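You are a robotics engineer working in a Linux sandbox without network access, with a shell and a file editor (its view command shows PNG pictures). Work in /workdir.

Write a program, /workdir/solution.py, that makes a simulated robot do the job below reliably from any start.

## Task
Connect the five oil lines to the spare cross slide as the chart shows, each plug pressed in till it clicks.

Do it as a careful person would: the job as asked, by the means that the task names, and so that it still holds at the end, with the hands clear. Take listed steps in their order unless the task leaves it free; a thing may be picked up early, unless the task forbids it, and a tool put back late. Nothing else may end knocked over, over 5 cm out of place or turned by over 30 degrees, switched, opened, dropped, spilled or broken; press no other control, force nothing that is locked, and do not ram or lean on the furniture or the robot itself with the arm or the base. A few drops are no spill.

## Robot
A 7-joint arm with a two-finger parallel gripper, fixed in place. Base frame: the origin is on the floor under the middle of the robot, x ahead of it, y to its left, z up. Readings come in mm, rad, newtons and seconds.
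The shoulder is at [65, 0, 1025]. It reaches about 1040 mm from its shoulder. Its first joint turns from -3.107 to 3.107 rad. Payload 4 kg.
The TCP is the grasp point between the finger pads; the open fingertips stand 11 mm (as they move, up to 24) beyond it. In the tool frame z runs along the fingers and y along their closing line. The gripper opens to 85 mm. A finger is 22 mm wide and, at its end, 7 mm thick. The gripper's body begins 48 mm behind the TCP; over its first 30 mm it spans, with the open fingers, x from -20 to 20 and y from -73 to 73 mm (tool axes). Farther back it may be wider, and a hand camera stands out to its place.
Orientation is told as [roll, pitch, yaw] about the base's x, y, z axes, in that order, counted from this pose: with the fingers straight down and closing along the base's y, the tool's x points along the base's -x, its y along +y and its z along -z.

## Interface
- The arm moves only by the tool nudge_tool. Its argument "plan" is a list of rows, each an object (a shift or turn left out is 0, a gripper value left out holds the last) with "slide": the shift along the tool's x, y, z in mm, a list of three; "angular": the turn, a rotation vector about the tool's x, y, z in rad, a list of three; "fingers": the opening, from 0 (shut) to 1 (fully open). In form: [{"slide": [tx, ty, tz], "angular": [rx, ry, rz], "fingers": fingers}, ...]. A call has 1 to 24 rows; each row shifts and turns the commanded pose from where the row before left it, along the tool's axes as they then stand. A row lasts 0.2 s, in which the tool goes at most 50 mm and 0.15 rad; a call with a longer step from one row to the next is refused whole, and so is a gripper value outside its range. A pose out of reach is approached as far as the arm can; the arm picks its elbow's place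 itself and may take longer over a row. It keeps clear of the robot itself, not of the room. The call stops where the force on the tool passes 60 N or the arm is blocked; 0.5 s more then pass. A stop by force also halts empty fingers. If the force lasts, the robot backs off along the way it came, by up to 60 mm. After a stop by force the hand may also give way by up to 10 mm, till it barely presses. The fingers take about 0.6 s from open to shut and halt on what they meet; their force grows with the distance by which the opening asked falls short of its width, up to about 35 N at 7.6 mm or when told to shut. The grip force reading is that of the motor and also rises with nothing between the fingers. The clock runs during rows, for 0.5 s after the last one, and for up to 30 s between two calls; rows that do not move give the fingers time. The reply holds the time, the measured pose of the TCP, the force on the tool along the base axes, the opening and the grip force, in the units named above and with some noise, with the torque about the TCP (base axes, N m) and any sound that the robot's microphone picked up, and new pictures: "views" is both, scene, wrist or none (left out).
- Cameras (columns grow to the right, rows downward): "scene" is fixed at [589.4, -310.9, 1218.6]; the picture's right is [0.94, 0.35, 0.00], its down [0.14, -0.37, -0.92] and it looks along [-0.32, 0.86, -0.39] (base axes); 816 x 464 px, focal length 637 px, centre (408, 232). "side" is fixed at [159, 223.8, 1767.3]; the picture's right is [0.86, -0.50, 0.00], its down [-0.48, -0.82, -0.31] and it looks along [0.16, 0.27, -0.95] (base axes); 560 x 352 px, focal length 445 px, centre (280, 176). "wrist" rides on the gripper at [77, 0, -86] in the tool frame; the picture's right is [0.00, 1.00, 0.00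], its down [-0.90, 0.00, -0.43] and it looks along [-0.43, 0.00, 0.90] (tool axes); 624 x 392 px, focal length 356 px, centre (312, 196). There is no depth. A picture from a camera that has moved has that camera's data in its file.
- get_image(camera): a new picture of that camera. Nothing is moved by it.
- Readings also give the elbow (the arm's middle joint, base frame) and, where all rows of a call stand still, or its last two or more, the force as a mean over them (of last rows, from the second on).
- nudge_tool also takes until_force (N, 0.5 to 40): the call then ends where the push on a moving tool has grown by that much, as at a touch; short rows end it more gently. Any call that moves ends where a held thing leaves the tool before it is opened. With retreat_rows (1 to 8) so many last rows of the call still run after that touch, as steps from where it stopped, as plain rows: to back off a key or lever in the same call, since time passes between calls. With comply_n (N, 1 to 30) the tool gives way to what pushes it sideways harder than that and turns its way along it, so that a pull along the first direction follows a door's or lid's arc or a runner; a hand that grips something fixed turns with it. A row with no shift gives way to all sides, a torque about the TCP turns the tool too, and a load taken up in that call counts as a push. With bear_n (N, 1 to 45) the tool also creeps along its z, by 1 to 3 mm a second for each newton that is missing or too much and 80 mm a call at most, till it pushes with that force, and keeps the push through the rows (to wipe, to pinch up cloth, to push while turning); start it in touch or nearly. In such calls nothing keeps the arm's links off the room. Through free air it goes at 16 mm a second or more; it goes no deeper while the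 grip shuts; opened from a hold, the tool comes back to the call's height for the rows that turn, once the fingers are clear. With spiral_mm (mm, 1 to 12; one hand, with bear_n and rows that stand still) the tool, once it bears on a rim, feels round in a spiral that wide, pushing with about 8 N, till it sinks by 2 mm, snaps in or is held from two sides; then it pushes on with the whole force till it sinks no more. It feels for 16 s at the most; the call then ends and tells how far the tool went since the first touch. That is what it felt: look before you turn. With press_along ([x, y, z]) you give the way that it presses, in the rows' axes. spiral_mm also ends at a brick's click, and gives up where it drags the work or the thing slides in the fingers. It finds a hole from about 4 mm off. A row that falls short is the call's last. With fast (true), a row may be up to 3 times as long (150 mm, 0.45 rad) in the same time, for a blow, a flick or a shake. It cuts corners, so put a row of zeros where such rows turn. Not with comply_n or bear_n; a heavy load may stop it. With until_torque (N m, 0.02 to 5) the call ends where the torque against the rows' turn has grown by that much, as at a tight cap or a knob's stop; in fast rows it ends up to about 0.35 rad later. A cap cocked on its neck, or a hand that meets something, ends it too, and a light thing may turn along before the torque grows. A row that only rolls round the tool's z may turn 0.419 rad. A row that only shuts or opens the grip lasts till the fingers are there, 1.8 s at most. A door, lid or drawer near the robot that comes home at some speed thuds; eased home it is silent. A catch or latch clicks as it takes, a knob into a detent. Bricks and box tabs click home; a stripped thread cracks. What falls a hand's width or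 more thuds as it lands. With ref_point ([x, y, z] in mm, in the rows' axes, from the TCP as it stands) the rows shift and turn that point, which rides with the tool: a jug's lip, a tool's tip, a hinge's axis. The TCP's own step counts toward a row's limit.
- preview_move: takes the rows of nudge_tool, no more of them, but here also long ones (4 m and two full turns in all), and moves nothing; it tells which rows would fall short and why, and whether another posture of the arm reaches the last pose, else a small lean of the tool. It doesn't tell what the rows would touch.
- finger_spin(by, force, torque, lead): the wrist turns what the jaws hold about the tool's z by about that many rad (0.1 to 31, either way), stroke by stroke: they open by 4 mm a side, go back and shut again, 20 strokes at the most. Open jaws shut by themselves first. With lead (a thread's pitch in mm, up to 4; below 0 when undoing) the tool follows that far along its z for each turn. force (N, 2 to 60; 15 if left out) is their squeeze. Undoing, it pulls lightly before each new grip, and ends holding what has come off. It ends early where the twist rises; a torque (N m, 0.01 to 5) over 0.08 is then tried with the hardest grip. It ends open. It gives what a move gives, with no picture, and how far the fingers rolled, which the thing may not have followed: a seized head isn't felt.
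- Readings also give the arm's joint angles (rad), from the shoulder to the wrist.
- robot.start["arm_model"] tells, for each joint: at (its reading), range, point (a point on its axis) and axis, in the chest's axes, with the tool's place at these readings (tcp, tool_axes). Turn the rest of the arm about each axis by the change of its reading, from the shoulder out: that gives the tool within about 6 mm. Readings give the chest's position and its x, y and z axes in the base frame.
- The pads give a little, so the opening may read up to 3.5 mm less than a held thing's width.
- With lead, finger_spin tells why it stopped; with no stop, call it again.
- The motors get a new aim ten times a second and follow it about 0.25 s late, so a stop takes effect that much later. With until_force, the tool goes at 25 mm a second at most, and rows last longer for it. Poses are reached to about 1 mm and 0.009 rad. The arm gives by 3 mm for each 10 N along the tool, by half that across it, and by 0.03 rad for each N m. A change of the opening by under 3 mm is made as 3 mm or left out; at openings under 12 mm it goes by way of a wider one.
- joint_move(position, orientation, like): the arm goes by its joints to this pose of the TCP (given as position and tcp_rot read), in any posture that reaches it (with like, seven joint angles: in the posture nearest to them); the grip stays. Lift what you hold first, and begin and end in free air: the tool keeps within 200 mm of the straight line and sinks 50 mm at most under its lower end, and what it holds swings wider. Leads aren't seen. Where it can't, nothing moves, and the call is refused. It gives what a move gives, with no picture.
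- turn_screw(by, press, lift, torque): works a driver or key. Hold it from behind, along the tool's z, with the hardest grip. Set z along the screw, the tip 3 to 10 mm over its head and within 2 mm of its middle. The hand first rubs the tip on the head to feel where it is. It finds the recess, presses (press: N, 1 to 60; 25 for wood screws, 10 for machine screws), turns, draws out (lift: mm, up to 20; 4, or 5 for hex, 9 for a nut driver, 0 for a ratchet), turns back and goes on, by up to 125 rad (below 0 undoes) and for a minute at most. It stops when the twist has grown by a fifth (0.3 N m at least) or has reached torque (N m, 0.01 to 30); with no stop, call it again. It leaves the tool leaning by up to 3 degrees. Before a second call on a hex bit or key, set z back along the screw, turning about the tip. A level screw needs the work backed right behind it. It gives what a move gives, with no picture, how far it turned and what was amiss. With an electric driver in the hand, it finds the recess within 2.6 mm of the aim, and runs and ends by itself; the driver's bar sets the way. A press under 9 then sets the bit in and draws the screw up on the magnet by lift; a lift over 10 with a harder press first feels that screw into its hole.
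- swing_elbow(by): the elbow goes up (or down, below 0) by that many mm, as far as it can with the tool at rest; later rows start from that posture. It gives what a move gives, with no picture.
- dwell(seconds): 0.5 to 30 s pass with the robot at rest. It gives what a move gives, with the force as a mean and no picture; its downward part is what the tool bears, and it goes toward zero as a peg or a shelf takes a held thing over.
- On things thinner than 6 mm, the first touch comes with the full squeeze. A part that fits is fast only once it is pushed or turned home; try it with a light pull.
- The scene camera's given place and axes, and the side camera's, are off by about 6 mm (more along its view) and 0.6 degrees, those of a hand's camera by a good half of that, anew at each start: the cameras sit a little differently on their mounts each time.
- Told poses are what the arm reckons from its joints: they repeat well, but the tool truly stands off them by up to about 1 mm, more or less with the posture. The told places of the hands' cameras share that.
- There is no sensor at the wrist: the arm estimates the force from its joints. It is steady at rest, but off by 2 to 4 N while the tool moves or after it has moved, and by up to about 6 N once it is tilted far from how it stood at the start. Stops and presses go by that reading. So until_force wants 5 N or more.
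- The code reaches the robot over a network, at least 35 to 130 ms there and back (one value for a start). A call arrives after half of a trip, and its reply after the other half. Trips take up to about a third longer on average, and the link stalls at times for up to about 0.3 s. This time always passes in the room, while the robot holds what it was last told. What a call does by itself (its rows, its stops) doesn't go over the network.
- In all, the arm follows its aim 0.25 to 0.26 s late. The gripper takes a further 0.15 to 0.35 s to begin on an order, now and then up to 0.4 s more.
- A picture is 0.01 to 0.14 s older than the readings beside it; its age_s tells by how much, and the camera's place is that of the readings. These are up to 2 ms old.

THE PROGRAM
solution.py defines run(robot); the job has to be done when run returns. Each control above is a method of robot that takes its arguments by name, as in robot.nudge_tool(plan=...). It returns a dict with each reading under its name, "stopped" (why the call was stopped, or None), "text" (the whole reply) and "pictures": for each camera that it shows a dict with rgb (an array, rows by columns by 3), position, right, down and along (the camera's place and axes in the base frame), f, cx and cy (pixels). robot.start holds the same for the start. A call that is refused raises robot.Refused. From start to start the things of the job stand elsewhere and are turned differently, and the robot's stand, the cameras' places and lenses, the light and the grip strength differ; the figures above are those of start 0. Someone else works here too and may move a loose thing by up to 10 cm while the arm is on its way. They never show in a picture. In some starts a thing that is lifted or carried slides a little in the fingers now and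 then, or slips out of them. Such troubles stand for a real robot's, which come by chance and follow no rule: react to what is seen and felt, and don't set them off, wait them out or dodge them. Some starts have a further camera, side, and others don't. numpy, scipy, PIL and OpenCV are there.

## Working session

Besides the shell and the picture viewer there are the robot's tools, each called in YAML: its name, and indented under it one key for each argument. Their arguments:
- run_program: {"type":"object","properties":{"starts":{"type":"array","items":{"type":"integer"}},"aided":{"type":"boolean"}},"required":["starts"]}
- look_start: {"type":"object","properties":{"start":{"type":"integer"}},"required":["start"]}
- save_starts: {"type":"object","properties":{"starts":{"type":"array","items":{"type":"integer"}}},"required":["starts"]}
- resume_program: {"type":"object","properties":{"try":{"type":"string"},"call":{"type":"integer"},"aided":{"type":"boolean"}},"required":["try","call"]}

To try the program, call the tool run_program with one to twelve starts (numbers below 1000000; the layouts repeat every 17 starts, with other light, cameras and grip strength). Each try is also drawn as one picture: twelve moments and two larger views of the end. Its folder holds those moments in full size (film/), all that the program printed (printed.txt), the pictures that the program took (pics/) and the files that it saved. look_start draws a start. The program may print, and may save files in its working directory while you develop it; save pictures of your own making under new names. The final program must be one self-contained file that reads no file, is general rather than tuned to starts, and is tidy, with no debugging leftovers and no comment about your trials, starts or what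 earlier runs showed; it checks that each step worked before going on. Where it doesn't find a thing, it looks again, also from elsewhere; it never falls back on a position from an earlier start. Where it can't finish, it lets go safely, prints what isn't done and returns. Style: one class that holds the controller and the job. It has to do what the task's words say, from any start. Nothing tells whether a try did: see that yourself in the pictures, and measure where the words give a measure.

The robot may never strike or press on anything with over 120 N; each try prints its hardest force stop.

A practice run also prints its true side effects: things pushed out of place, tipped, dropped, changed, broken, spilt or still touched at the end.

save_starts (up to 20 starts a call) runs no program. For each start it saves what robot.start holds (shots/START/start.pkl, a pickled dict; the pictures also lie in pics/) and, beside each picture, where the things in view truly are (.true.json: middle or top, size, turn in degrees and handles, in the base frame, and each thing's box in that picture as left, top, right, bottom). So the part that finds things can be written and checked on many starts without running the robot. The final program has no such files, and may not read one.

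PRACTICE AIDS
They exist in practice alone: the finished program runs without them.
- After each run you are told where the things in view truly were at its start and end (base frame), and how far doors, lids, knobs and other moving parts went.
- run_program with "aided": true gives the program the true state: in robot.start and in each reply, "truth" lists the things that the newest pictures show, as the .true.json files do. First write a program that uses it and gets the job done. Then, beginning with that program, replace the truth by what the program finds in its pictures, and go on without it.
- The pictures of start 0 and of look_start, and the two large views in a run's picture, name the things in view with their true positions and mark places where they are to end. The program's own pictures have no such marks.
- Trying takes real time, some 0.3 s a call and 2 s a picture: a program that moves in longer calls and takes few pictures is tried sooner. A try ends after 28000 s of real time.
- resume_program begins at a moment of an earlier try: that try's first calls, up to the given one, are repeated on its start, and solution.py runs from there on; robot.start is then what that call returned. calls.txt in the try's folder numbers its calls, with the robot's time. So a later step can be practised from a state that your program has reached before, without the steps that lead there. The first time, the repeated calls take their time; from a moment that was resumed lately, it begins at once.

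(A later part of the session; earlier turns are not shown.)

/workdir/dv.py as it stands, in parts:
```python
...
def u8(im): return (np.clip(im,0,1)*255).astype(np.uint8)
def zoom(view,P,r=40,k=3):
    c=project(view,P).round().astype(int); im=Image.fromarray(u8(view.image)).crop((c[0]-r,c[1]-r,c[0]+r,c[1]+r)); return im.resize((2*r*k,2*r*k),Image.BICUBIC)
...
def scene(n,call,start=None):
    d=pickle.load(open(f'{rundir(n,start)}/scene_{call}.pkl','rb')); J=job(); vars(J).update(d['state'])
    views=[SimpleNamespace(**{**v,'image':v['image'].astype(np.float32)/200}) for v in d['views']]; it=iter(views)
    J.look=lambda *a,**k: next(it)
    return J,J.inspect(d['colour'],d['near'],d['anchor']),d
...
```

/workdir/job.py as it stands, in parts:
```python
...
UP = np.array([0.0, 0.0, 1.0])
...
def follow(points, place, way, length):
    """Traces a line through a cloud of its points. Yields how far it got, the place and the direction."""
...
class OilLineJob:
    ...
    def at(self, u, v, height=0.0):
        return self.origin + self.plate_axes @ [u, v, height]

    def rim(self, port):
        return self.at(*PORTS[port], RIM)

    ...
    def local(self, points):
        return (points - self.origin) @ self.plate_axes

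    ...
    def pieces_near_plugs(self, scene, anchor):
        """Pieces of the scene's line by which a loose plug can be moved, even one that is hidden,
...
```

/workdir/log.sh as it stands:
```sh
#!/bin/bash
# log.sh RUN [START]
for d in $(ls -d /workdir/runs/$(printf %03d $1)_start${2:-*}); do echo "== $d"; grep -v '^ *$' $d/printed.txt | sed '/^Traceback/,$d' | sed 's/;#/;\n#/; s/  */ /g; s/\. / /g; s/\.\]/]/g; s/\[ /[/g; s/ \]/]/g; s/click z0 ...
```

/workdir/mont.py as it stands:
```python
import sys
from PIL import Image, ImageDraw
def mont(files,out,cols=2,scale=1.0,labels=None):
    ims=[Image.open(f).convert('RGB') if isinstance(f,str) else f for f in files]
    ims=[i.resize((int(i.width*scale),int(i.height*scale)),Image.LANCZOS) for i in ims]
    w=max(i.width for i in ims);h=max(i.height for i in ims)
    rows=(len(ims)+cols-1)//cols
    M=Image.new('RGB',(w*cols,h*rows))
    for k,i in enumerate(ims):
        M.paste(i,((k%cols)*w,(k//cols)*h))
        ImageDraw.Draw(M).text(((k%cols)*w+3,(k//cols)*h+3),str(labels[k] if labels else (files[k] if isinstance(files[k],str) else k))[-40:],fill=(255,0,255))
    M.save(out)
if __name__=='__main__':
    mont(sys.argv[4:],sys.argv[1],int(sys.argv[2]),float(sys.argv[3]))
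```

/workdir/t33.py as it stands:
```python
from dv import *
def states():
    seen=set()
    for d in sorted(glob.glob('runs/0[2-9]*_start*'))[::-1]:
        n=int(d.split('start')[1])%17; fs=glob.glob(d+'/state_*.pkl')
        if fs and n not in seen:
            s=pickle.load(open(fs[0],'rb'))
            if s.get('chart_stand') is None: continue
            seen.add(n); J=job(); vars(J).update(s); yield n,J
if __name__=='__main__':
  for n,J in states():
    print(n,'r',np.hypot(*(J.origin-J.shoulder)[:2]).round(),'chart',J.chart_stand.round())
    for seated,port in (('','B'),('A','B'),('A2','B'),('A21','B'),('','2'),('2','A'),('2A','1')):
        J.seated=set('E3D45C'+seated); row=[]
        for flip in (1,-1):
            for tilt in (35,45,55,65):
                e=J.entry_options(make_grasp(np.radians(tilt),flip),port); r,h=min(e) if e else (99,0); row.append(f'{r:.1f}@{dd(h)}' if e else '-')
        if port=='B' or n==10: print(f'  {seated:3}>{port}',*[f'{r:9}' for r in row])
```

```bash
cd /workdir && cat parts/20_cam.py parts/30_plug.py parts/35_chart.py parts/90_dbg.py parts/95_run.txt e10.py build.sh
```

```text
    # -------------------------------------------------------------- cameras

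    def view_of(self, picture):
        """A picture with its colour cast taken out, and the geometry of its camera."""
        image = picture['rgb'].astype(np.float32) / 255
        pixels = image[::3, ::3].reshape(-1, 3)
        high, low = pixels.max(1), pixels.min(1)
        grey = pixels[(high > 0.12) & (high < 0.92) & (high - low < 0.3 * high)]
        if len(grey) > 100:
            image /= np.median(grey / grey.mean(1, keepdims=True), 0)
        axes = np.column_stack([picture[key] for key in ('right', 'down', 'along')])
        return SimpleNamespace(image=image, place=np.array(picture['position'], float), axes=axes,
                               f=picture['f'], centre=np.array([picture['cx'], picture['cy']]) - 0.5)

    @staticmethod
    def remounted(view, error):
        """The view as seen from where the hand camera really sits."""
        return SimpleNamespace(**{**vars(view), 'place': view.place + view.axes @ error[:3],
                                  'axes': view.axes @ turn(error[3:])})

    def snapshot(self):
        picture = self.robot.get_image(camera='wrist')['pictures']['wrist']
        return self.remounted(self.view_of(picture), self.mount_error)

    def look(self, target, distance, left=0.0, outward=0.0, spin=0.0, unlike=()):
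        """A view of the target from above. The line of sight leans to the left and outward by these
        slopes, or by the nearest ones that the arm can take and that are unlike the given views'."""
        azimuth = azimuth_of(target - self.shoulder)
        change = np.mgrid[-0.6:0.61:0.1, -0.6:0.81:0.1].reshape(2, -1).T
        slopes = change + (left, outward)
        along = unit(slopes @ level(azimuth + np.array([np.pi / 2, 0])) - UP)
        down = unit(np.cross(along, level(azimuth + spin - np.pi / 2)))
        rot = np.stack([np.cross(down, along), down, along], -1) @ CAMERA_AXES.T
        pos = target - distance * along - rot @ CAMERA_PLACE
        pos -= along * (np.maximum(self.origin[2] + 40 + 185 * bool(self.seated) - pos[:, 2], 0) / -along[:, 2])[:, None]
        joints = self.posture(pos, rot)
        strain = (np.maximum(joints[:, 0] - MAST_AZIMUTH, 0) * 4 + 3 * (abs(joints[:, 3] - 1.35) > 1)
                  + self.hazard(pos, rot, 85) + self.drift(pos, rot))
        for view in unlike:
            strain += 2 * ramp(np.linalg.norm(along - view.axes[:, 2], axis=1), 0.5, 0.1)
        best = np.argmin(strain + np.linalg.norm(change, axis=1))
        if not self.glide(pos[best], rot[best], steady=True, opening=85):
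            self.travel(pos[best], rot[best])
            self.set_fingers(85)
        return self.snapshot()

    def look_round(self, target):
        """Three close views of the target from different sides."""
        views = []
        for lean in ((0.45, 0), (0, 0.5), (-0.45, 0)):
            views.append(self.look(target, 300, *lean, unlike=views))
        return views

    def climb(self, score, start, spread):
        """Maximises a score over rows of parameters by a narrowing random search."""
        best, scatter = start, spread * np.eye(len(start))
        for _ in range(16):
            tries = best + self.random.normal(size=(160, len(start))) @ scatter
            steps = tries[np.argsort(-score(tries))[:20]] - best
            scatter = np.linalg.cholesky(steps.T @ steps / 20 + 0.01 * np.eye(len(start))).T
            best = best + steps.mean(0)
        return best, score(best[None])[0]

    # ---------------------------------------------------------------- plate

    def at(self, u, v, height=0.0):
        return self.origin + self.plate_axes @ [u, v, height]

    def rim(self, port):
        return self.at(*PORTS[port], RIM)

    def match_ports(self, view):
        """Fits the pattern of the ten sockets to a view's brass spots: (score, port 3, heading)."""
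        hsv = cv2.cvtColor(cv2.GaussianBlur(view.image, (0, 0), 0.8), cv2.COLOR_RGB2HSV)
        brass = (abs(hsv[..., 0] - 40) < 15) & (hsv[..., 1] > 0.35) & (hsv[..., 2] > 0.15)
        _, _, stats, centres = cv2.connectedComponentsWithStats(brass.astype(np.uint8))
        spots = on_plane(view, centres[1:], self.origin[2] + RIM - 4)
        scale = (spots - view.place) @ view.axes[:, 2] / view.f
        size = stats[1:, 2:4].max(1) * scale
        spots = spots[(size > 7) & (size < 36) & (stats[1:, 4] * scale ** 2 > 40)
                      & (np.hypot(*spots.T[:2]) < 1200)][:60]
        spots = spots[:, 0] + 1j * spots[:, 1]
        pattern = np.array([complex(*place) for place in PORTS.values()])
        best = 0.0, None, None
        for a, b in zip(*np.nonzero(np.triu(abs(pattern[:, None] - pattern) > 70))):
            factors = (spots - spots[:, None]) / (pattern[b] - pattern[a])
            for i, j in np.argwhere(abs(abs(factors) - 1) < 0.12):
                placed = spots[i] + factors[i, j] * (pattern - pattern[a])
                score = np.clip(1 - (abs(placed[:, None] - spots).min(1) / 12) ** 2, 0, 1).sum()
                if score > best[0]:
                    best = score, placed[2], np.angle(factors[i, j])
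        return best

    def place_plate(self, views):
        """Takes the plate's place from the view that shows its sockets best, if any does."""
        score, port, heading = max(map(self.match_ports, views), key=lambda match: match[0])
        if score > 5.5:
            self.origin[:2] = port.real, port.imag
            self.plate_axes = turn(UP * heading)
        return score > 5.5

    @staticmethod
    def bore_pixel(view, guess):
        """The pixel at the middle of the socket's bore near this point, or None."""
        steps = np.arange(-14, 14.01, 0.25)
        x, y = np.meshgrid(steps, steps)
        points = guess + np.stack([x, y, 0 * x], -1)
        patch = sample(view.image, project(view, points))
        brass = np.clip(patch[..., :2].mean(-1) - patch[..., 2], 0, None)
        brass = np.clip(brass / max(np.percentile(brass, 85), 0.05), 0, 1)
        radius = np.hypot(x, y)[28:-28, 28:-28]
        ring, hole = (radius > 5) & (radius < 7), radius < 3.6
        fit = cv2.filter2D(brass, -1, ring / ring.sum() - hole / hole.sum())[28:-28, 28:-28]
        if fit.max() < 0.45:
            return None
        weight = np.clip(fit - 0.8 * fit.max(), 0, None)
        return project(view, np.average(points[28:-28, 28:-28], (0, 1), weight))

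    def adjust(self, views):
        """Solves for the plate's pose and the hand camera's mounting from the sockets' bores."""
        pattern = np.array([(*place, RIM - 0.8) for place in PORTS.values()])
        seen = [(i, port, self.bore_pixel(self.remounted(view, self.mount_error), self.at(*port)))
                for i, view in enumerate(views) for port in pattern]
        seen = [entry for entry in seen if entry[2] is not None]
        if len(seen) < 5 * len(views):
            return False

        def misfit(x):
            arm_errors = x[10:].reshape(-1, 3)
            cameras = [self.remounted(view, x[4:10]) for view in views]
            pixels = [project(cameras[i], x[:3] + turn(UP * x[3]) @ port + arm_errors[i]) - pixel
                      for i, port, pixel in seen]
            return np.concatenate([np.ravel(pixels) / 0.2, x[4:7] / 3, x[7:10] / 0.007, x[10:] / 0.5])

        start = np.r_[self.origin, azimuth_of(self.plate_axes[:, 0]), self.mount_error, np.zeros(3 * len(views))]
        fit = least_squares(misfit, start, loss='soft_l1', x_scale='jac')
        if np.median(abs(fit.fun)) > 3:
            return False
        self.origin, self.plate_axes, self.mount_error = fit.x[:3], turn(UP * fit.x[3]), fit.x[4:10]
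        return True

    def find_plate(self):
        """Finds the sockets, coarsely in any view and then exactly with the hand camera."""
        found = self.place_plate(map(self.view_of, self.robot.start['pictures'].values()))
        for azimuth in np.radians([45, 0, 90, -45, 135, -90]):
            spot = self.at(0, 60) if found else np.array([0, 0, BENCH_GUESS]) + 550 * level(azimuth)
            self.mount_error = np.zeros(6)
            view = self.look(spot, 400)
            found = self.place_plate([view])
            if found and self.adjust([view]):
                views = [self.look(self.at(0, 55, RIM), 250, *lean) for lean in (
                    (0.5, 0.1, 0), (0.1, 0, 0.9), (0, 0.45, 0), (-0.1, 0, -0.9), (-0.5, 0.1, 0))]
                views = [self.remounted(view, -self.mount_error) for view in views] + [view]
                if self.adjust(views) and self.adjust(views):
                    return
        raise RuntimeError('the plate with the sockets was not found')

    # ---------------------------------------------------------------- plugs

    def local(self, points):
        return (points - self.origin) @ self.plate_axes

    def ground(self, points, margin=0.0):
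        """The height of the bench, the plate or its fittings under these points."""
        u, v, _ = np.moveaxis(self.local(points), -1, 0)
        height = np.zeros_like(u)
        for u0, u1, v0, v1, top in BLOCKS:
            inside = (u > u0 - margin) & (u < u1 + margin) & (v > v0 - margin) & (v < v1 + margin)
            height = np.maximum(height, inside * top)
        for port_u, port_v in PORTS.values():
            height = np.maximum(height, RIM * (np.hypot(u - port_u, v - port_v) < 10 + margin))
        return self.origin[2] + height

    def paint(self, view, colour, distance):
        """How surely each pixel shows this colour, for things at about this distance."""
        if colour == 'white':
            pale = cv2.GaussianBlur(view.image.min(2), (0, 0), 0.7)
            window = np.ones((int(26 * view.f / distance) | 1,) * 2, np.uint8)
            around = cv2.morphologyEx(view.image.max(2), cv2.MORPH_OPEN, window)
            return (ramp(pale / (around + 0.04), 1.2, 1.9) * ramp(pale / (view.image.max(2) + 0.01), 0.65, 0.8)
                    * ramp(pale / (cv2.dilate(pale, window, iterations=2) + 0.01), 0.38, 0.58))
        hue, saturation, value = cv2.split(
            cv2.cvtColor(cv2.GaussianBlur(view.image, (0, 0), 0.7), cv2.COLOR_RGB2HSV))
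        hue = (hue + 60) % 360 - 60
        low, low_fade, high, high_fade, full = PAINTS[colour]
        paint = (ramp(hue, low - low_fade, low) * ramp(hue, high + high_fade, high)
                 * ramp(saturation, 0.35 * full, full) * ramp(value, 0.05, 0.12))
        if colour == 'blue':  # the plate is blue too, but duller
            pixels = np.stack(np.meshgrid(*map(np.arange, hue.shape[::-1])), -1)
            low, high = self.origin[2] + np.array([5, BLOCKS[1][4] - 1])
            on_plate = ((self.ground(on_plane(view, pixels, low), 6) > low)
                        & (self.ground(on_plane(view, pixels, high), -2) < high))
            chroma = saturation * value
            shades = chroma[on_plate & (abs(hue - 216) < 10) & (saturation > 0.25)]
            if len(shades) > 1500:
                paint[on_plate] *= ramp(chroma[on_plate] / np.percentile(shades, 70), 1.1, 1.45)
        return paint

    def painted(self, views, colour, near):
        """The views, each with maps of a plug's colour, bridged under crossing lines, and of brass."""
        result = []
        for view in views:
            distance = np.linalg.norm(near - view.place)
            disc = cv2.getStructuringElement(cv2.MORPH_ELLIPSE, (int(8 * view.f / distance) | 1,) * 2)
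            body, value = self.paint(view, colour, distance), view.image.max(2)
            bright = ramp(value / (cv2.morphologyEx(value, cv2.MORPH_CLOSE, disc) + 0.01), 0.55, 0.75)
            body = np.maximum(body, bright * cv2.morphologyEx(body, cv2.MORPH_CLOSE, disc))
            result.append(SimpleNamespace(**vars(view), maps=np.dstack([body, self.paint(view, 'brass', distance)])))
        return result

    @staticmethod
    def in_sight(view, points):
        """Which points lie in the picture and clear of the open fingers."""
        offset = abs((project(view, points) - view.centre) / view.centre)
        x, y, z = np.moveaxis((points - view.place) @ view.axes, -1, 0)
        return (offset.max(-1) < 0.96) & ((y < 0.13 * z) | (abs(x) < 0.3 * z))

    def plug_score(self, views, centres, stems, template=TEMPLATE):
        """How well plugs with these centres and stem directions fit the views; 1 is perfect."""
        along, across, outward, bulge = template.T[:4, :, None]
        total, seen = 0, 0
        for view in views:
            sight = unit(centres - view.place)
            side = unit(np.cross(stems, sight) + 1e-9)
            forward = np.cross(sight, side)
            slant = abs(dot(stems, sight))[:, None, None]
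            points = (centres[:, None] + along * stems[:, None] + across * side[:, None]
                      + (outward + bulge * slant) * forward[:, None])
            visible = self.in_sight(view, centres)
            total += visible * np.einsum('nkc,kc->n', sample(view.maps, project(view, points)), template[:, 4:])
            seen += visible
        return total / np.maximum(seen, min(2, len(views)))

    def refine_plug(self, views, centre, stem, spread=3.0, lying=False):
        """The best fitting plug near this one; a lying one is kept flat on the bench."""
        def pose(x):
            free = [1, 1, not lying]
            return x[:, :3] * free + lying * UP * (self.origin[2] + LYING_HEIGHT), unit(x[:, 3:] * free)

        best, score = self.climb(lambda x: self.plug_score(views, *pose(x)), np.r_[centre, 20 * stem], spread)
        centres, stems = pose(best[None])
        return SimpleNamespace(centre=centres[0], stem=stems[0], lying=lying, radius=9.25, pinch=False, slack=0,
                               score=score)

    def settle_plug(self, views, centre, stem):
        """Refines a plug's pose, and lays it exactly flat if it rests on the bench."""
        plug = self.refine_plug(views, centre, stem)
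        height = plug.centre[2] - self.origin[2] - LYING_HEIGHT
        if height < 2.5 and abs(plug.stem[2]) < 0.12 - min(height, 0) / 20:
            flat = self.refine_plug(views, plug.centre, plug.stem, 1.0, lying=True)
            if flat.score > plug.score - (0.15 - height / 40 if height < 0 else 0.04):
                return flat
        return plug

    def find_plugs(self, views, colour, near, radius):
        """The loose plugs of a colour round a place, best first. One view finds lying ones only."""
        views = self.painted(views, colour, near)
        lying = len(views) == 1
        steps = np.arange(-radius, radius, 4.0)
        heights = self.origin[2] + LYING_HEIGHT + np.arange(0, 1 if lying else 76, 5.0)
        spots = np.stack(np.meshgrid(near[0] + steps, near[1] + steps, heights), -1).reshape(-1, 3)
        evidence, seen = np.ones(len(spots)), 0
        for view in views:
            scale = view.f / np.linalg.norm(near - view.place)
            solid = cv2.GaussianBlur(view.maps[..., 0], (0, 0), 4 * scale)
            stem_near = cv2.dilate(view.maps[..., 1], np.ones((int(48 * scale),) * 2, np.uint8))
            visible = self.in_sight(view, spots)
            values = sample(solid * (0.5 + 0.5 * stem_near), project(view, spots))
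            evidence = np.where(visible, np.minimum(evidence, values), evidence)
            seen += visible
        evidence *= seen >= min(2, len(views))
        spots = spots[np.argsort(-evidence)[:min(1500, (evidence > 0.35).sum())]]
        spots = spots[spots[:, 2] > self.ground(spots, -3) + 4]
        stems = np.concatenate([level(np.linspace(0, 2 * np.pi, count, False)) * np.cos(dip) - UP * np.sin(dip)
                                for dip, count in ((0, 24), (0.45, 18), (0.9, 12), (1.35, 5), (-0.45, 18))
                                if dip == 0 or not lying])
        centres, stems = np.repeat(spots, len(stems), 0), np.tile(stems, (len(spots), 1))
        if not len(centres):
            return []
        rough = np.concatenate([self.plug_score(views, centres[i:i + 4000], stems[i:i + 4000], ROUGH)
                                for i in range(0, len(centres), 4000)])
        keep = np.argsort(-rough)[:5000]
        centres, stems = centres[keep], stems[keep]
        scores = self.plug_score(views, centres, stems)
        plugs = []
        for _ in range(8):
            if scores.max() < 0.25:
                break
            i = np.argmax(scores)
            plug = (self.refine_plug(views, centres[i], stems[i], lying=True) if lying
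                    else self.settle_plug(views, centres[i], stems[i]))
            scores[(np.linalg.norm(centres - centres[i], axis=1) < 12) & (stems @ stems[i] > 0.5)] = 0
            if plug.score > 0.6:
                scores[np.linalg.norm(centres - plug.centre, axis=1) < 16] = 0
            plugs.append(plug)
        plugs.sort(key=lambda plug: -plug.score)
        return [plug for i, plug in enumerate(plugs) if plug.score > 0.2
                and all(np.linalg.norm(plug.centre - other.centre) > 16 for other in plugs[:i])]

    # ---------------------------------------------------------------- chart

    def on_sheet(self, stands, places):
        """Base-frame points of places on the sheet, for rows of stands (u, v, 200 * heading)."""
        heading = azimuth_of(self.plate_axes[:, 0]) + stands[:, 2:] / 200
        rise = np.cos(SHEET_LEAN) * UP + np.sin(SHEET_LEAN) * level(heading + np.pi / 2)
        foot = self.origin + stands[:, None, :2] @ self.plate_axes[:, :2].T
        return foot + places[:, :1] * level(heading) + places[:, 1:] * rise

    def find_sheet(self, view):
        """The stand at which the sheet's outline best fits a bright area, and how well."""
        pale = view.image.min(2)
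        pale = cv2.GaussianBlur(cv2.morphologyEx(pale, cv2.MORPH_CLOSE, np.ones((9, 9), np.uint8)), (0, 0), 1)
        across, up = np.linspace(-0.45, 0.45, 8) * SHEET_WIDTH, np.linspace(0.05, 0.95, 6) * SHEET_HEIGHT
        outline = np.array([(x, y, 0, n) for x in across for y, n in ((0, 1), (SHEET_HEIGHT, -1))]
                           + [(-n * SHEET_WIDTH / 2, y, n, 0) for y in up for n in (-1, 1)])

        def contrast(stands, gap):
            inside, outside = (
                sample(pale, project(view, self.on_sheet(stands, outline[:, :2] + step * outline[:, 2:])))
                for step in (gap, -gap))
            return ((outside > 0) * np.clip((inside - outside) / (inside + 0.05), -0.2, 0.5)).mean(1) * 2

        stands = np.mgrid[-300:300:14.0, 130:480:14.0, -130:131:13.0].reshape(3, -1).T
        stand = stands[np.argmax(contrast(stands, 14))]
        return self.climb(lambda x: contrast(x, 2) + contrast(x, 5), stand, 6.0)

    def read_diagram(self, view, stand):
        """Each colour's two ports, as the diagram's strokes join them; None if they are unclear."""
        pairs = [a + b for a in '12345' for b in 'ABCDE']
        strokes = np.array([np.linspace(DIAGRAM[a], DIAGRAM[b], 20)[3:-3] for a, b in pairs])
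        pixels = project(view, self.on_sheet(stand[None], strokes.reshape(-1, 2))).reshape(25, -1, 2)
        lines = {}
        for colour in ('red', 'blue', 'yellow', 'green'):
            paint = cv2.dilate(self.paint(view, colour, 500), np.ones((3, 3), np.uint8))
            cover = sample(paint, pixels).mean(1)
            if cover.max() < 0.45 or np.sort(cover)[-2] > 0.8 * cover.max():
                return None
            lines[colour] = pairs[np.argmax(cover)]
        lines['white'] = ''.join(port for port in PORTS if port not in ''.join(lines.values()))
        return lines if len(lines['white']) == 2 else None

    def read_chart(self):
        """Finds the chart behind the slide and reads which line joins which ports."""
        for u, v, outward in ((0, 240, 0.3), (0, 280, 0.5), (-150, 260, 0.4), (150, 260, 0.4)):
            view = self.look(self.at(u, v, 60), 580, outward=outward)
            stand, contrast = self.find_sheet(view)
            self.lines = self.read_diagram(view, stand) if contrast > 0.7 else None
            if self.lines:
                self.chart_stand = stand
                return
        raise RuntimeError('the chart could not be read')



import pickle, time, traceback
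class Spy:
    def __init__(s, robot): s.r = robot; s.start = robot.start; s.Refused = robot.Refused; s.log = []; s.n = 0; s.npic=0
    def __getattr__(s, name):
        def call(**kw):
            try: r = getattr(s.r, name)(**kw)
            except s.Refused as e: print('   ! REFUSED', s.n, name, str(e)[:60]); raise
            s.n += name != 'preview_move'; s.last = r
            if name not in ('preview_move', 'get_image'): s.log.append((s.n, name, len(kw.get('plan', ())), r['joint angles'], r['position'], r['tcp_rot'], (r.get('stopped') or '')[:90], [f.name for f in traceback.extract_stack()[-7:-1]]))
            if name == 'get_image': s.npic += 1; s.pic = r
            if name != 'preview_move' and name != 'get_image':
                short = [k for k in r if k.startswith('out of')]
                if (r.get('stopped') and 'it sank' not in r['stopped']) or short or r.get('heard') not in (None, 'snap'): print('   !', s.n, name, r.get('heard') or '', (r.get('stopped') or '')[:70], 'SHORT' if short else '', r['position'], r['contact_force'], np.round(r['joint angles'], 1) if short or 'blocked' in str(r.get('stopped')) else '')
            return r
        return call
class Dbg(OilLineJob):
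    count = 0
    def truth(s, colour): return [s.local(np.array(t['centre'])).round() for t in (s.robot.pic.get('truth') or []) if t['name'] == colour + ' plug']
    def state(s): return {k: getattr(s, k) for k in ('origin', 'plate_axes', 'mount_error', 'chart_stand', 'lines', 'seated', 'expected', 'clutter', 'strands', 'shoulder', 'limits')}
    def pack(s, v): return {**vars(v), 'image': (np.clip(v.image, 0, 1.27) * 200).astype(np.uint8)}
    def connect_plug(s, colour, port, anchor):
        s.now = colour, port; print(f'# {s.robot.n} t={s.reply["clock"]:.0f} {colour}->{port}'); pickle.dump(s.state(), open(f'state_{s.robot.n}.pkl', 'wb'))
        super().connect_plug(colour, port, anchor)
    def inspect(s, colour, near, anchor):
        sc = super().inspect(colour, near, anchor)
        pickle.dump(dict(state=s.state(), views=[s.pack(v) for v in sc.views], colour=colour, near=near, anchor=anchor, truth=s.robot.pic.get('truth')), open(f'scene_{s.robot.n}.pkl', 'wb'))
        print(f'  {s.robot.n} saw', *[f'{s.local(p.centre).round()} h{np.degrees(wrap(azimuth_of(p.stem) + np.pi / 4)):.0f} d{np.degrees(-np.arcsin(p.stem[2])):.0f} s{p.score:.2f}' for p in sc.plugs], 'true', *s.truth(colour))
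        return sc
    def pick(s, scene, plans):
        t = time.process_time(); p = super().pick(scene, plans); q = p or (plans[0] if plans else None); d = lambda a: round(np.degrees(wrap(a + np.pi / 4)))
        if q: print(f'  {s.robot.n} pick {"ok" if p else "FAILED"} #{[i for i, x in enumerate(plans) if x is q][0]} cost {q.cost:.1f} risk {q.grasp.risk:.1f} {"" if q.port else "ASIDE "}{f"PINCH {q.part.slack} {s.local(q.part.centre).round()}>{s.local(q.spot).round()} " if q.part.pinch else ""}tilt {np.degrees(q.grasp.tilt):.0f}/{q.grasp.flip} head {d(getattr(q, "heading", -np.pi / 4))} trail {d(getattr(q, "direction", -np.pi / 4))} spin {np.degrees(q.spin):.0f} top {q.pos[:, 2].max() - s.origin[2]:.0f} open {s.reply["opening"]}')
        else: print('  NO PLAN')
        return p
    def probe(s, tag, *more):
        T = [t['centre'] for t in s.robot.get_image(camera='scene').get('truth') or [] if t['name'] == s.now[0] + ' plug' and np.linalg.norm(t['centre'] - s.rim(s.now[1])) < 30] if s.robot.start.get('truth') else []
        print(f' {tag}', *more, *(['click'] if s.clicked and tag == 'press' else []), *[f'z{t[2] - 801:.0f}' for t in T], end='\n' if tag == 'left' else ';')
    def line_on_socket(s, port, own):
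        keep = []; lr = s.look_round; s.look_round = lambda t: keep.append(lr(t)) or keep[0]; n = s.robot.n; st = pickle.dumps(s.state())
        r = super().line_on_socket(port, own); del s.look_round
        if keep: open(f'state_{n}.pkl', 'wb').write(st); pickle.dump(dict(state=s.state(), views=[s.pack(v) for v in keep[0]], colour=own, port=port, truth=s.robot.pic.get('truth')), open(f'sock_{s.robot.n}.pkl', 'wb'))
        if r: print(f'# {n} CLEAR {port} of {r[0].colour}')
        return r
    def empty_ports(s):
        keep = []; lr = s.look_round; s.look_round = lambda t: keep.append(lr(t)) or keep[0]; r = super().empty_ports(); del s.look_round
        pickle.dump(dict(state=s.state(), views=[s.pack(v) for v in keep[0]], truth=s.robot.pic.get('truth')), open('final.pkl', 'wb'))
        print('EMPTY', r, 'TRUE', *[f'{p}:{next((int(t[2] - 60) for t in s.truth(c) if np.hypot(*(t[:2] - PORTS[p])) < 5), None)}' for c, ps in s.lines.items() for p in ps])
        return r
    def feel_into_bore(s, hover, rot):
        s.snapshot(); T = [t for t in s.robot.pic.get('truth') or [] if t['name'] == s.now[0] + ' plug' and np.linalg.norm(t['centre'] - s.rim(s.now[1]) - 40 * UP) < 25]
        if T: print(f'   tilt {T[0].get("tilt")}', end='')
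        r = super().feel_into_bore(hover, rot)
        if r is None: print(' NOT IN')
        return r
def debug(robot):
    np.set_printoptions(suppress=True, precision=1, linewidth=170); return Dbg(Spy(robot))


def run(robot):
    job = OilLineJob(robot)
    try:
        job.work()
    except (RuntimeError, ValueError, robot.Refused) as error:
        print('Stopped:', error)
    job.finish()
def run(robot):
    J=debug(robot)
    try: J.work()
    except Exception as e: print("ERR",e,traceback.format_exc()[-500:] if not isinstance(e,RuntimeError) else "")
    J.finish(); pickle.dump(J.robot.log,open('joints.pkl','wb'))
    print('SEATED',''.join(sorted(J.seated)),J.reply['clock'],J.robot.npic); print(' '*3000)
#!/bin/bash
cat parts/[0-8]*.py > job.py
cat job.py parts/90_dbg.py $1 > solution.py
```

```bash
cd /workdir && for s in 92 97 99; do echo == $s; python sum.py 31 $s | cut -c1-230 | head -40; done; cat t22.py t48.py
```

```text
== 92
== 031_start92
  ok E(1) 3(1) D(1 RF) 4(1)
  # 285 CLEAR 5 of yellow | 298 pick ok #0 cost 1.7 risk 1.0 ASIDE PINCH 0 [85 -9 95]>[120 19 87] tilt 125/1 head 0 trail 0 open 3.2
  # 302 CLEAR 5 of yellow | 315 pick ok #0 cost 8.0 risk 6.9 ASIDE PINCH 0 [74 9 52]>[73 47 46] tilt 65/-1 head 0 trail 0 open 2.8
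  # 319 CLEAR 5 of green | 334 pick ok #0 cost 8.5 risk 6.1 ASIDE PINCH 0 [82 9 50]>[106 -36 46] tilt 125/-1 head 0 trail 0 open 3.2 | ! 335 row 6:  [396.6, 263.4, 815.5 
  # 337 white->5 | 347 saw [-287 76 8] h110 d0 s0.81 [-323 59 8] h110 d-0 s0.79  | 356 pick ok #0 cost 8.1 risk 0.5 tilt 65/-1 head 0 trail 15 open 18.4 | ! 357 row 5: DROP
  # 359 CLEAR 5 of green | 375 pick ok #0 cost 6.5 risk 5.8 ASIDE PINCH 0 [73 -2 52]>[83 -30 46] tilt 45/1 head 0 trail 0 open 11.2 | ! 376 row 1:  [386.6, 293.7, 814.9 
  # 378 CLEAR 5 of green | 393 pick ok #0 cost 7.2 risk 5.7 ASIDE PINCH 0 [59 -6 59]>[73 -47 51] tilt 45/1 head 0 trail 0 open 2.8 | ! 397 row 5: the force on the tool passed its limit at 75 N (the [368.0, 201.8, 841.4 
  ok 5(3) C(1) 2(1 RF) B(1)
  # 705 CLEAR A of red | 723 pick ok #0 cost 0.8 risk 0.6 ASIDE PINCH 0 [-94 80 78]>[-124 87 70] tilt 45/1 head 0 trail 0 open 2.8
  ok A(1 sh5.4 -0.3) 1(1)
  EMPTY set() TRUE 1:1 B:1 2:1 A:1 3:1 E:1 4:1 D:1 5:1 C:1 |All five lines are connected. |SEATED 12345ABCDE 1546.7 140
== 97
== 031_start97
  ok E(1)
  # 87 yellow->3 | 98 saw [312 104 10] h32 d8 s0.83  | 106 pick ok #0 cost 1.6 risk 0.1 tilt 65/1 head -45 trail 40 open 15.9 | ! 107 row 7: DROP
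  # 109 yellow->3 | 119 saw [224 78 9] h44 d14 s0.85  | 127 pick ok #0 cost 1.6 risk 0.2 tilt 45/1 head -45 trail 40 open 18.3 | tilt 17 rim -4.9 taps NOT IN
  ok 3(1) D(10 RF) 4(1) 5(1)
  # 539 white->C | 549 saw [198 60 11] h-19 d20 s0.90  | 557 pick ok #0 cost 6.6 risk 0.0 tilt 55/1 head -165 trail -48 open 18.3 | tilt 10 rim 1.0 taps 0.2 0.6 0.1 0.7 0.2 0.5 0.2 5.0 at [-3.3 -0.6] press 5.6 [-2 -1 26] z9; press
  ok C(6) 2(1) B(1) A(1)
  # 1052 red->1 | 1062 saw [-178 238 8] h159 d-0 s0.85  | 1069 pick ok #0 cost 15.7 risk 2.8 ASIDE PINCH 118.0 [-65 207 3]>[-210 172 9] tilt 65/1 head 0 trail 125 open 2.7
  ok 1(3 RF)
  EMPTY set() TRUE 1:1 B:1 2:1 A:1 3:1 E:1 4:1 D:1 5:1 C:1 |All five lines are connected. |SEATED 12345ABCDE 1743.3 144
== 99
== 031_start99
  ok E(2)
  # 94 yellow->3 | 107 saw [283 138 8] h-12 d0 s0.74  | 114 pick ok #0 cost 7.3 risk 0.8 ASIDE PINCH 0 [283 138 8]>[285 80 9] tilt 85/1 head 0 trail 0 open 18.4
  ok 3(1)
  # 190 green->D | 200 saw [-435 165 8] h125 d0 s0.78 [-401 185 8] h127 d-0 s0.77  | 210 pick ok #0 cost 7.2 risk 1.5 tilt 35/1 head -165 trail 0 open 18.9 | ! 214 SHORT [381.5, 658.4, 1123.2 [0.6 1 -1.7 1.1 -1.5 -1.4 3.1] | ! 217
  # 232 green->D | 242 saw [-414 195 8] h100 d-0 s0.78 [-386 190 11] h124 d9 s0.74  | 251 pick ok #0 cost 8.8 risk 3.7 tilt 45/1 head -165 trail 0 open 18.4 | tilt 14 rim 0.9 taps 0.9 0.5 3.9 at [2 0.2] press 13.7 [-0 -2 27] z9; p
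  # 355 green->D | 365 saw [81 123 49] h177 d-17 s0.72  | 372 pick ok #0 cost 9.0 risk 1.0 ASIDE PINCH 54.0 [127 134 43]>[250 20 9] tilt 85/-1 head 0 trail -3 open 3.2
  ok D(1) 4(1) 5(1 sh2.0 -2.2) C(1) 2(1)
  # 783 red->B | 793 saw [325 110 8] h74 d0 s0.68 [347 107 8] h88 d0 s0.66  | 800 pick ok #0 cost 7.1 risk 0.6 ASIDE PINCH 54.0 [313 58 3]>[410 100 9] tilt 65/1 head 0 trail 23 open 2.7
  ok B(1)
  # 892 blue->A | 902 saw [-202 51 10] h-159 d16 s0.78  | missed [0.5 1.2 6] 10.9 | 912 pick FAILED #0 cost 8.2 risk 4.9 tilt 45/1 head -165 trail -54 open 32.8
  ok A(1)
  # 998 red->1 | 1006 saw [-185 63 9] h-177 d9 s0.82  | 1014 pick ok #0 cost 4.7 risk 0.7 tilt 65/1 head -150 trail 81 open 18.4 | ! 1015 row 15: DROP
  # 1026 red->1 | 1038 saw [-161 152 13] h-156 d19 s0.84  | 1045 pick ok #0 cost 13.3 risk 1.5 ASIDE PINCH 0 [-161 152 13]>[-242 130 9] tilt 45/1 head 0 trail -180 open 16.3 | RF
  ok 1(1)
  EMPTY set() TRUE 1:0 B:0 2:0 A:0 3:0 E:0 4:0 D:0 5:0 C:0 |All five lines are connected. |SEATED 12345ABCDE 1888.5 174
from dv import *
def show(J,pl,n=3):
    for q in pl[:n]: print(f'   cost {q.cost:.1f} risk {q.grasp.risk:.1f} {q.port} tilt {np.degrees(q.grasp.tilt):.0f}/{q.grasp.flip} head {dd(getattr(q,"heading",-np.pi/4))} trail {dd(getattr(q,"direction",-np.pi/4))} spin {np.degrees(q.spin):.0f} top {q.pos[:, 2].max() - J.origin[2]:.0f}',*([q.part.slack,q.part.lying,J.local(q.part.centre).round(),J.local(q.spot).round()] if not q.port else []))
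if __name__=='__main__':
  for a in sys.argv[1:]:
    run,st,call,port=a.split(':'); J,sc,d=scene(int(run),int(call),int(st)); t=time.time(); pl=J.plans(sc,port,d['anchor']); print(a,round(time.time()-t,1),'s',[(p.slack,*J.local(p.centre).round().astype(int).tolist()) for p in J.pieces_near_plugs(sc,d['anchor'])]); show(J,pl)
from t33 import *
for n,J in sorted(states(),key=lambda x:np.hypot(*(x[1].origin-x[1].shoulder)[:2])):
    out=f'{n:2} r{np.hypot(*(J.origin-J.shoulder)[:2]):.0f} ch{J.chart_stand[1]:.0f} '
    for seated,port,tilts in (('A21','B',(28,35,45,55)),('A2','1',(35,45,55)),('','A',(45,))):
        J.seated=set('E3D45C'+seated); row=[]
        for tilt in tilts:
            e=[x+(f,) for f in (1,-1) for x in J.entry_options(make_grasp(np.radians(tilt),f),port)]; r,h,f=min(e) if e else (99,0,0); row.append(f'{r:.1f}@{dd(h)}' if e else '-')
        out+=f'| {port} '+' '.join(f'{r:8}' for r in row)
    print(out)
```

```bash
cd /workdir && W=250 ./log.sh 31 92 | sed -n 12,60p; cat sum.py | head -40; cat dv.py
```

```text
# 148 t=234 green->D
 159 saw [-443 -15 8] h66 d0 s0.79 [-406 -31 8] h66 d0 s0.78 true [-442 -14 8] [-406 -30 8]
 ! REFUSED 160 joint_move it found no way there; nothing moved
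 ! REFUSED 163 joint_move it found no way there; nothing moved
 ! REFUSED 163 joint_move it found no way there; nothing moved
 ! REFUSED 164 joint_move it found no way there; nothing moved
 ! REFUSED 164 joint_move it found no way there; nothing moved
 ! REFUSED 165 joint_move it found no way there; nothing moved
 174 pick ok #2 cost 5.6 risk 0.7 tilt 45/1 head 180 trail 0 spin 113 top 372 open 18.4
 swing [1.1 1 -0.1 1.1 0.8 1.4 0.8]
 tilt 1 rim 0.1 taps 7.1 at [-0.4 -0.2] press 3.2 [-0 -2 21] click z0; eased -0.1 z0; left z0
# 230 t=359 green->4
 240 saw [292 114 10] h6 d14 s0.77 true [52 130 61] [293 115 10]
 248 pick ok #0 cost 2.0 risk 0.9 tilt 35/1 head -15 trail 83 spin -22 top 140 open 18.4
 swing [0.3 0.7 -0.1 1.9 -0.8 0.8 -0.8]
 tilt 1 rim -0.3 taps 7.2 at [0.2 -0.3] press 4.0 [0 -1 14] click z0; eased -0.1 z0; left z0
 line near socket yellow 176 [4.5 3.6 10.7]
# 285 CLEAR 5 of yellow
 298 pick ok #0 cost 1.7 risk 1.0 ASIDE PINCH 0 [85 -9 95]>[120 19 87] tilt 125/1 head 0 trail 0 spin 0 top 118 open 3.2
 line near socket yellow 106 [2 8.6 2.3]
# 302 CLEAR 5 of yellow
 315 pick ok #0 cost 8.0 risk 6.9 ASIDE PINCH 0 [74 9 52]>[73 47 46] tilt 65/-1 head 0 trail 0 spin 0 top 83 open 2.8
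 line near socket green 65 [-1.6 3 5]
# 319 CLEAR 5 of green
 334 pick ok #0 cost 8.5 risk 6.1 ASIDE PINCH 0 [82 9 50]>[106 -36 46] tilt 125/-1 head 0 trail 0 spin 0 top 72 open 3.2
 ! 335 nudge_tool stopped in row 6: the force on the tool changed by as much as was aske [396.6, 263.4, 815.5] [3.5, 0.3, -0.2] 
# 337 t=583 white->5
 swing [1.7 0.4 0.3 1.8 0.1 0.4 -0.2]
 347 saw [-287 76 8] h110 d0 s0.81 [-323 59 8] h110 d-0 s0.79 true [-324 61 8] [-287 78 8]
 356 pick ok #0 cost 8.1 risk 0.5 tilt 65/-1 head 0 trail 15 spin -110 top 353 open 18.4
 ! 357 nudge_tool stopped in row 5: the held thing left the tool; the commanded pose is [139.8, 607.4, 836.3] [1.7, -1.6, 0.3] 
 line near socket green 60 [0.6 -1.7 5]
# 359 CLEAR 5 of green
 375 pick ok #0 cost 6.5 risk 5.8 ASIDE PINCH 0 [73 -2 52]>[83 -30 46] tilt 45/1 head 0 trail 0 spin 0 top 81 open 11.2
 ! 376 nudge_tool stopped in row 1: the force on the tool changed by as much as was aske [386.6, 293.7, 814.9] [2.3, -1.8, 1.9] 
 line near socket green 69 [0.4 -1.1 5]
# 378 CLEAR 5 of green
 393 pick ok #0 cost 7.2 risk 5.7 ASIDE PINCH 0 [59 -6 59]>[73 -47 51] tilt 45/1 head 0 trail 0 spin 0 top 78 open 2.8
 ! 397 nudge_tool stopped in row 5: the force on the tool passed its limit at 75 N (the [368.0, 201.8, 841.4] [3.0, 1.4, -1.7] 
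# 405 t=752 white->5
 414 saw [-287 76 8] h111 d-0 s0.83 [-328 65 8] h110 d-0 s0.82 true [-330 67 8] [-287 78 8]
 423 pick ok #0 cost 9.4 risk 0.5 tilt 75/-1 head 0 trail 15 spin -112 top 361 open 18.4
 swing [0 1.2 -0.2 1.4 -0.8 1.5 2.6]
 tilt 7 rim 0.7 taps 0.2 0.3 5.4 at [2.5 0.3] press 2.5 [0 -0 13] click z0; eased -0.1 z0; left z0
# 495 t=886 white->C
 505 saw [264 41 10] h-15 d10 s0.82 true [266 41 10] [72 1 61]
 514 pick ok #0 cost 6.0 risk 2.9 tilt 45/1 head 165 trail -48 spin 179 top 245 open 18.4
 swing [1.2 1.1 -0.2 1 0.7 1.7 0.6]
 tilt 2 rim -0.1 taps 7.2 at [0.1 -0.9] press 4.2 [-1 -0 19] click z0; eased 0.0 z0; left z0
"""compact log: only attempts that were not plain"""
import re,glob,sys
for d in sorted(glob.glob(f'runs/{int(sys.argv[1]):03d}_start{sys.argv[2] if len(sys.argv)>2 else "*"}')):
    t=open(d+'/printed.txt').read(); t=re.sub(r' +',' ',t); t=re.sub(r'(\d)\.(?=[ \]])',r'\1',t).replace('[ ','[').replace(' ]',']')
    t=re.sub(r' ! \d+ swing_elbow SHORT.*\n','',t); t=re.sub(r' ! REFUSED \d+ joint_move.*\n',' RF',t); t=t.replace('nudge_tool ','').replace('stopped in row','row')
    t=re.sub(r'; the commanded pose.*|the force on the tool changed.*?aske?|\] \[-?\d+\.\d, .*?\]','',t); t=t.replace('the arm was blocked','BLOCKED').replace('the held thing left the tool','DROP')
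    t=re.sub(r' line near socket.*\n','',t); t=re.sub(r' again.*\n','',t)
    print('==',d[5:]); plain=[]
    for b in re.split(r'(?=# \d+ )|(?=EMPTY)',t):
        m=re.match(r'# \d+ t=\d+ \w+->(\w)',b)
        if m and not re.search(r'!|ASIDE|FAILED|NO PLAN|NOT IN|DRAWN|z[1-9]\n|EMPTY',b) and 'left' in b:
            sh=re.search(r'shoulder (\S+ \S+);',b); k=re.search(r'taps((?: -?\d+\.\d)*)',b); plain.append(m[1]+f"({len(k[1].split())}{' sh'+sh[1] if sh else ''}{' RF'*('RF' in b)})"); continue
        if plain: print('  ok',*plain); plain=[]
        b=re.sub(r'true.*','',b); b=re.sub(r' (top|spin) -?\d+| t=\d+| eased \S+( z-?\d+)?;','',b)
        if b.strip(): print(' ',' |'.join(l for l in b.split('\n') if l.strip())[:420])
import pickle,glob,os,sys,json,time
from PIL import Image
from mont import mont
exec(open('job.py').read())
np.set_printoptions(suppress=True,linewidth=170,precision=2)
START=pickle.load(open('shots/0/start.pkl','rb'))
def job(d=None):
    J=OilLineJob(SimpleNamespace(start=START))
    if d: J.origin=d['origin']; J.plate_axes=d['axes']; J.mount_error=d['mount']
    return J
def surveys():
    for f in sorted(glob.glob('runs/01[34]_*/survey.pkl')):
        d=pickle.load(open(f,'rb')); J=job(d)
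        for v in d['views']: v['view']=J.remounted(J.view_of(v['pic']),J.mount_error)
        d['name']=f.split('/')[1]; yield J,d
def true_plugs(truth,colour):
    return [(np.array(t['centre'],float),level(np.radians(t['yaw']+90.))) for t in truth if t['name']==colour+' plug']
def u8(im): return (np.clip(im,0,1)*255).astype(np.uint8)
def zoom(view,P,r=40,k=3):
    c=project(view,P).round().astype(int); im=Image.fromarray(u8(view.image)).crop((c[0]-r,c[1]-r,c[0]+r,c[1]+r)); return im.resize((2*r*k,2*r*k),Image.BICUBIC)
def overlay(view,plugs,P,r=60,k=3,maps=None,pts=None):
    c=project(view,P).round().astype(int)
    img=view.image if maps is None else np.dstack([maps[...,0],maps[...,1],view.image.mean(2)*.6])
    im=np.array(Image.fromarray(u8(img)).crop((c[0]-r,c[1]-r,c[0]+r,c[1]+r)).resize((int(2*r*k),int(2*r*k)),Image.BICUBIC))
    f=lambda X:tuple((((project(view,X)-c+r+.5)*k-.5)).round().astype(int).tolist())
    for X in (pts if pts is not None else []): cv2.circle(im,f(X),0,(0,255,255),-1)
    for p in plugs:
        n=unit(np.cross(p.stem,p.centre-view.place)); Q=[p.centre+a*p.stem+b*n for a,b in((-22,0),(-14,0),(-14,8.8),(14,8.8),(14,3),(27,3),(27,-3),(14,-3),(14,-8.8),(-14,-8.8),(-14,0))]
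        cv2.polylines(im,[np.array([f(q) for q in Q])],False,(255,0,255),1); cv2.putText(im,f'{100*p.score:.0f}',f(p.centre),0,.4,(0,255,255))
    return Image.fromarray(im)
if os.path.exists('tmp/m1.png'): os.remove('tmp/m1.png')
CHART={'red': '1B', 'blue': '2A', 'yellow': '3E', 'green': '4D', 'white': '5C'}
dd=lambda a: round(np.degrees(wrap(a+np.pi/4)))
def rundir(n,start=None): return sorted(glob.glob(f'runs/{n:03d}_start{"*" if start is None else start}'))[0]
def scene(n,call,start=None):
    d=pickle.load(open(f'{rundir(n,start)}/scene_{call}.pkl','rb')); J=job(); vars(J).update(d['state'])
    views=[SimpleNamespace(**{**v,'image':v['image'].astype(np.float32)/200}) for v in d['views']]; it=iter(views)
    J.look=lambda *a,**k: next(it)
    return J,J.inspect(d['colour'],d['near'],d['anchor']),d
def pics(run,start):
    """wrist views of a run as (name, view)"""
    J=job(); st=sorted(glob.glob(f'{rundir(run,start)}/state_*.pkl'),key=lambda f:int(f.split('_')[-1][:-4])); vars(J).update(pickle.load(open(st[-1],'rb'))); out=[]
    for f in sorted(glob.glob(f'{rundir(run,start)}/pics/*_wrist.png')):
        m=json.load(open(f[:-3]+'json')); m=m.get('camera',m) if isinstance(m.get('camera'),dict) else m
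        out.append((f.split('/')[-1][:3],f,m))
    return J,out
def load_view(J,f,m): return J.remounted(J.view_of({**m,'rgb':np.array(Image.open(f).convert('RGB'))}),J.mount_error)
def grid(ims,cols,path='tmp/m1.png'):
    w=max(i.width for i in ims); h=max(i.height for i in ims); im=Image.new('RGB',(w*cols,h*((len(ims)+cols-1)//cols)))
    for n,i in enumerate(ims): im.paste(i,(n%cols*w,n//cols*h))
    im.save(path)
```

```bash
cd /workdir && for s in 94 100; do python sum.py 31 $s | cut -c1-250 | tail -14; ls runs/031_start$s | grep scene | sort -t_ -k2 -n | tail -22 | tr '\n' ' '; done; cat t41.py | head -20
```

```text
  # 776 red->1 | 784 saw [-156 110 8] h90 d-0 s0.86  | 794 pick ok #0 cost 14.5 risk 6.7 ASIDE PINCH 38.0 [-155 72 10]>[-242 130 9] tilt 65/1 head 0 trail 180 open 0.0
  # 810 red->1 | 818 saw [-158 120 8] h103 d0 s0.83  | NO PLAN
  # 826 red->1 | 834 saw [-158 121 8] h103 d0 s0.77  | NO PLAN
  # 842 red->1 | 850 saw [-157 121 8] h105 d0 s0.76  | NO PLAN
  # 858 red->1 | 866 saw [-158 121 8] h104 d0 s0.76  | NO PLAN
  # 874 red->1 | 882 saw [-158 121 8] h104 d-0 s0.78  | NO PLAN
  EMPTY {'1'} TRUE 1:None B:1 2:1 A:1 3:1 E:1 4:1 D:1 5:1 C:1
  # 902 red->1 | 910 saw [-158 120 8] h103 d-0 s0.77  | NO PLAN
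  # 918 red->1 | 926 saw [-158 121 8] h105 d0 s0.77  | NO PLAN
  # 934 red->1 | 942 saw [-158 120 8] h103 d0 s0.78  | NO PLAN
  # 950 red->1 | 958 saw [-158 120 8] h103 d-0 s0.78  | NO PLAN
  # 966 red->1 | 974 saw [-158 121 8] h103 d-0 s0.77  | NO PLAN
  # 982 red->1 | 990 saw [-158 120 8] h103 d0 s0.78  | NO PLAN
  EMPTY {'1'} TRUE 1:None B:1 2:1 A:1 3:1 E:1 4:1 D:1 5:1 C:1 |Not done: no plug is pressed home in 1 |SEATED 2345ABCDE 1649.8 209
scene_369.pkl scene_435.pkl scene_469.pkl scene_547.pkl scene_585.pkl scene_601.pkl scene_609.pkl scene_619.pkl scene_630.pkl scene_703.pkl scene_784.pkl scene_818.pkl scene_834.pkl scene_850.pkl scene_866.pkl scene_882.pkl scene_910.pkl scene_926.pkl scene_942.pkl scene_958.pkl scene_974.pkl scene_990.pkl   # 909 red->1 | 919 saw  | 932 saw  | 942 saw  | 950 saw  | 963 saw  | 976 saw  | NO PLAN
  # 984 red->1 | 994 saw  | 1007 saw  | 1017 saw  | 1025 saw  | 1038 saw  | 1051 saw  | NO PLAN
  # 1059 red->1 | 1069 saw  | 1082 saw  | 1092 saw  | 1100 saw  | 1113 saw  | 1126 saw  | NO PLAN
  # 1134 red->1 | 1144 saw  | 1157 saw  | 1167 saw  | 1175 saw  | 1188 saw  | 1201 saw  | NO PLAN
  # 1209 red->1 | 1219 saw  | 1232 saw  | 1242 saw  | 1250 saw  | 1263 saw  | 1276 saw  | NO PLAN
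  # 1284 red->1 | 1294 saw  | 1307 saw  | 1317 saw  | 1325 saw  | 1338 saw  | 1351 saw  | NO PLAN
  EMPTY {'1'} TRUE 1:None B:1 2:1 A:1 3:1 E:1 4:1 D:1 5:1 C:1
  # 1371 red->1 | 1381 saw  | 1394 saw  | 1404 saw  | 1412 saw  | 1425 saw  | 1438 saw  | NO PLAN
  # 1446 red->1 | 1456 saw  | 1469 saw  | 1479 saw  | 1487 saw  | 1500 saw  | 1513 saw  | NO PLAN
  # 1521 red->1 | 1531 saw  | 1544 saw  | 1554 saw  | 1562 saw  | 1575 saw  | 1588 saw  | NO PLAN
  # 1596 red->1 | 1606 saw  | 1619 saw  | 1629 saw  | 1637 saw  | 1650 saw  | 1663 saw  | NO PLAN
  # 1671 red->1 | 1681 saw  | 1694 saw  | 1704 saw  | RF 1713 saw  | 1726 saw  | 1739 saw  | NO PLAN
  # 1747 red->1 | 1757 saw  | 1770 saw  | 1780 saw  | 1788 saw  | 1801 saw  | 1814 saw  | NO PLAN
  EMPTY {'1'} TRUE 1:None B:1 2:1 A:1 3:1 E:1 4:1 D:1 5:1 C:1 |Not done: no plug is pressed home in 1 |SEATED 2345ABCDE 3185.0 438
scene_1554.pkl scene_1562.pkl scene_1575.pkl scene_1588.pkl scene_1606.pkl scene_1619.pkl scene_1629.pkl scene_1637.pkl scene_1650.pkl scene_1663.pkl scene_1681.pkl scene_1694.pkl scene_1704.pkl scene_1713.pkl scene_1726.pkl scene_1739.pkl scene_1757.pkl scene_1770.pkl scene_1780.pkl scene_1788.pkl scene_1801.pkl scene_1814.pkl from dv import *
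from t22 import show
for a in sys.argv[1:]:
    run,st,call,port=a.split(':'); J,sc,d=scene(int(run),int(call),int(st)); anchor=d['anchor']
    for part in sc.plugs+J.pieces_near_plugs(sc,anchor):
        picks=J.pick_options(sc,part); ch=sorted(J.ways_aside(picks,sc.colour,anchor),key=lambda c:c.cost); dr=[x for c in ch[:10] for x in J.drafts(c)]
        print(part.slack,J.local(part.centre).round(),dd(azimuth_of(part.stem)),part.lying,[(round(np.degrees(g.tilt)),round(float(g.risk),1)) for _,g in picks if g.flip>0],[round(float(c.cost),1) for c in ch[:1]],round(float(min([x.cost for x in dr],default=99)),1))
    grid([zoom(v,sc.plugs[0].centre,130,1.5) if 0 else zoom(v,sc.plugs[0].centre+30*J.plate_axes[:,0],100,2) for v in sc.views],3)
```

```bash
cd /workdir && python t41.py 31:94:818:1 && python - <<'E'
from dv import *
a=Image.open('tmp/m1.png').copy()
J,sc,d=scene(31,976,100)
print([ (p.slack,J.local(p.centre).round()) for p in J.pieces_near_plugs(sc,'B')])
ims=[Image.fromarray(u8(v.image)).resize((400,251)) for v in sc.views]
im=Image.new('RGB',(1200,651)); im.paste(a,(0,0)); [im.paste(x,(400*i,400)) for i,x in enumerate(ims)]; im.save('tmp/m1.png')
E
```

```text
0 [-158.  120.    8.] 103 True [] [] 99.0
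38.0 [-149.   83.    9.] 103 False [] [] 99.0
0 [-158.  120.    8.] 103 True [] [] 99.0Traceback (most recent call last):
  File "<stdin>", line 2, in <module>
    fp = builtins.open(filename, "rb")
FileNotFoundError: [Errno 2] No such file or directory: 'tmp/m1.png'
```

View /workdir/tmp/m1.png

```text
The path /workdir/tmp/m1.png does not exist. Please provide a valid path.
```

```bash
cd /workdir && python - <<'E'
from dv import *
J,sc,d=scene(31,818,94); top=[zoom(v,J.at(-120,110,20),130,1) .resize((400,400)) for v in sc.views]
print([(dist,*J.local(p).round().astype(int).tolist()) for dist,p,w in follow(sc.loose['red'],J.rim('B')+36*UP,UP,290)])
J,sc,d=scene(31,976,100)
print([(dist,*J.local(p).round().astype(int).tolist()) for dist,p,w in follow(sc.loose['red'],J.rim('B')+36*UP,UP,290)], J.chart_stand)
ims=[Image.fromarray(u8(v.image)).resize((400,251)) for v in sc.views]
im=Image.new('RGB',(1200,651)); [im.paste(x,(400*i,400)) for i,x in enumerate(ims)]; [im.paste(x,(400*i,0)) for i,x in enumerate(top)]; im.save('tmp/m1.png')
E
```

```text
[]
[(8, -49, 131, 93), (16, -46, 133, 99)] [ 47.04 243.33 -13.43]
```

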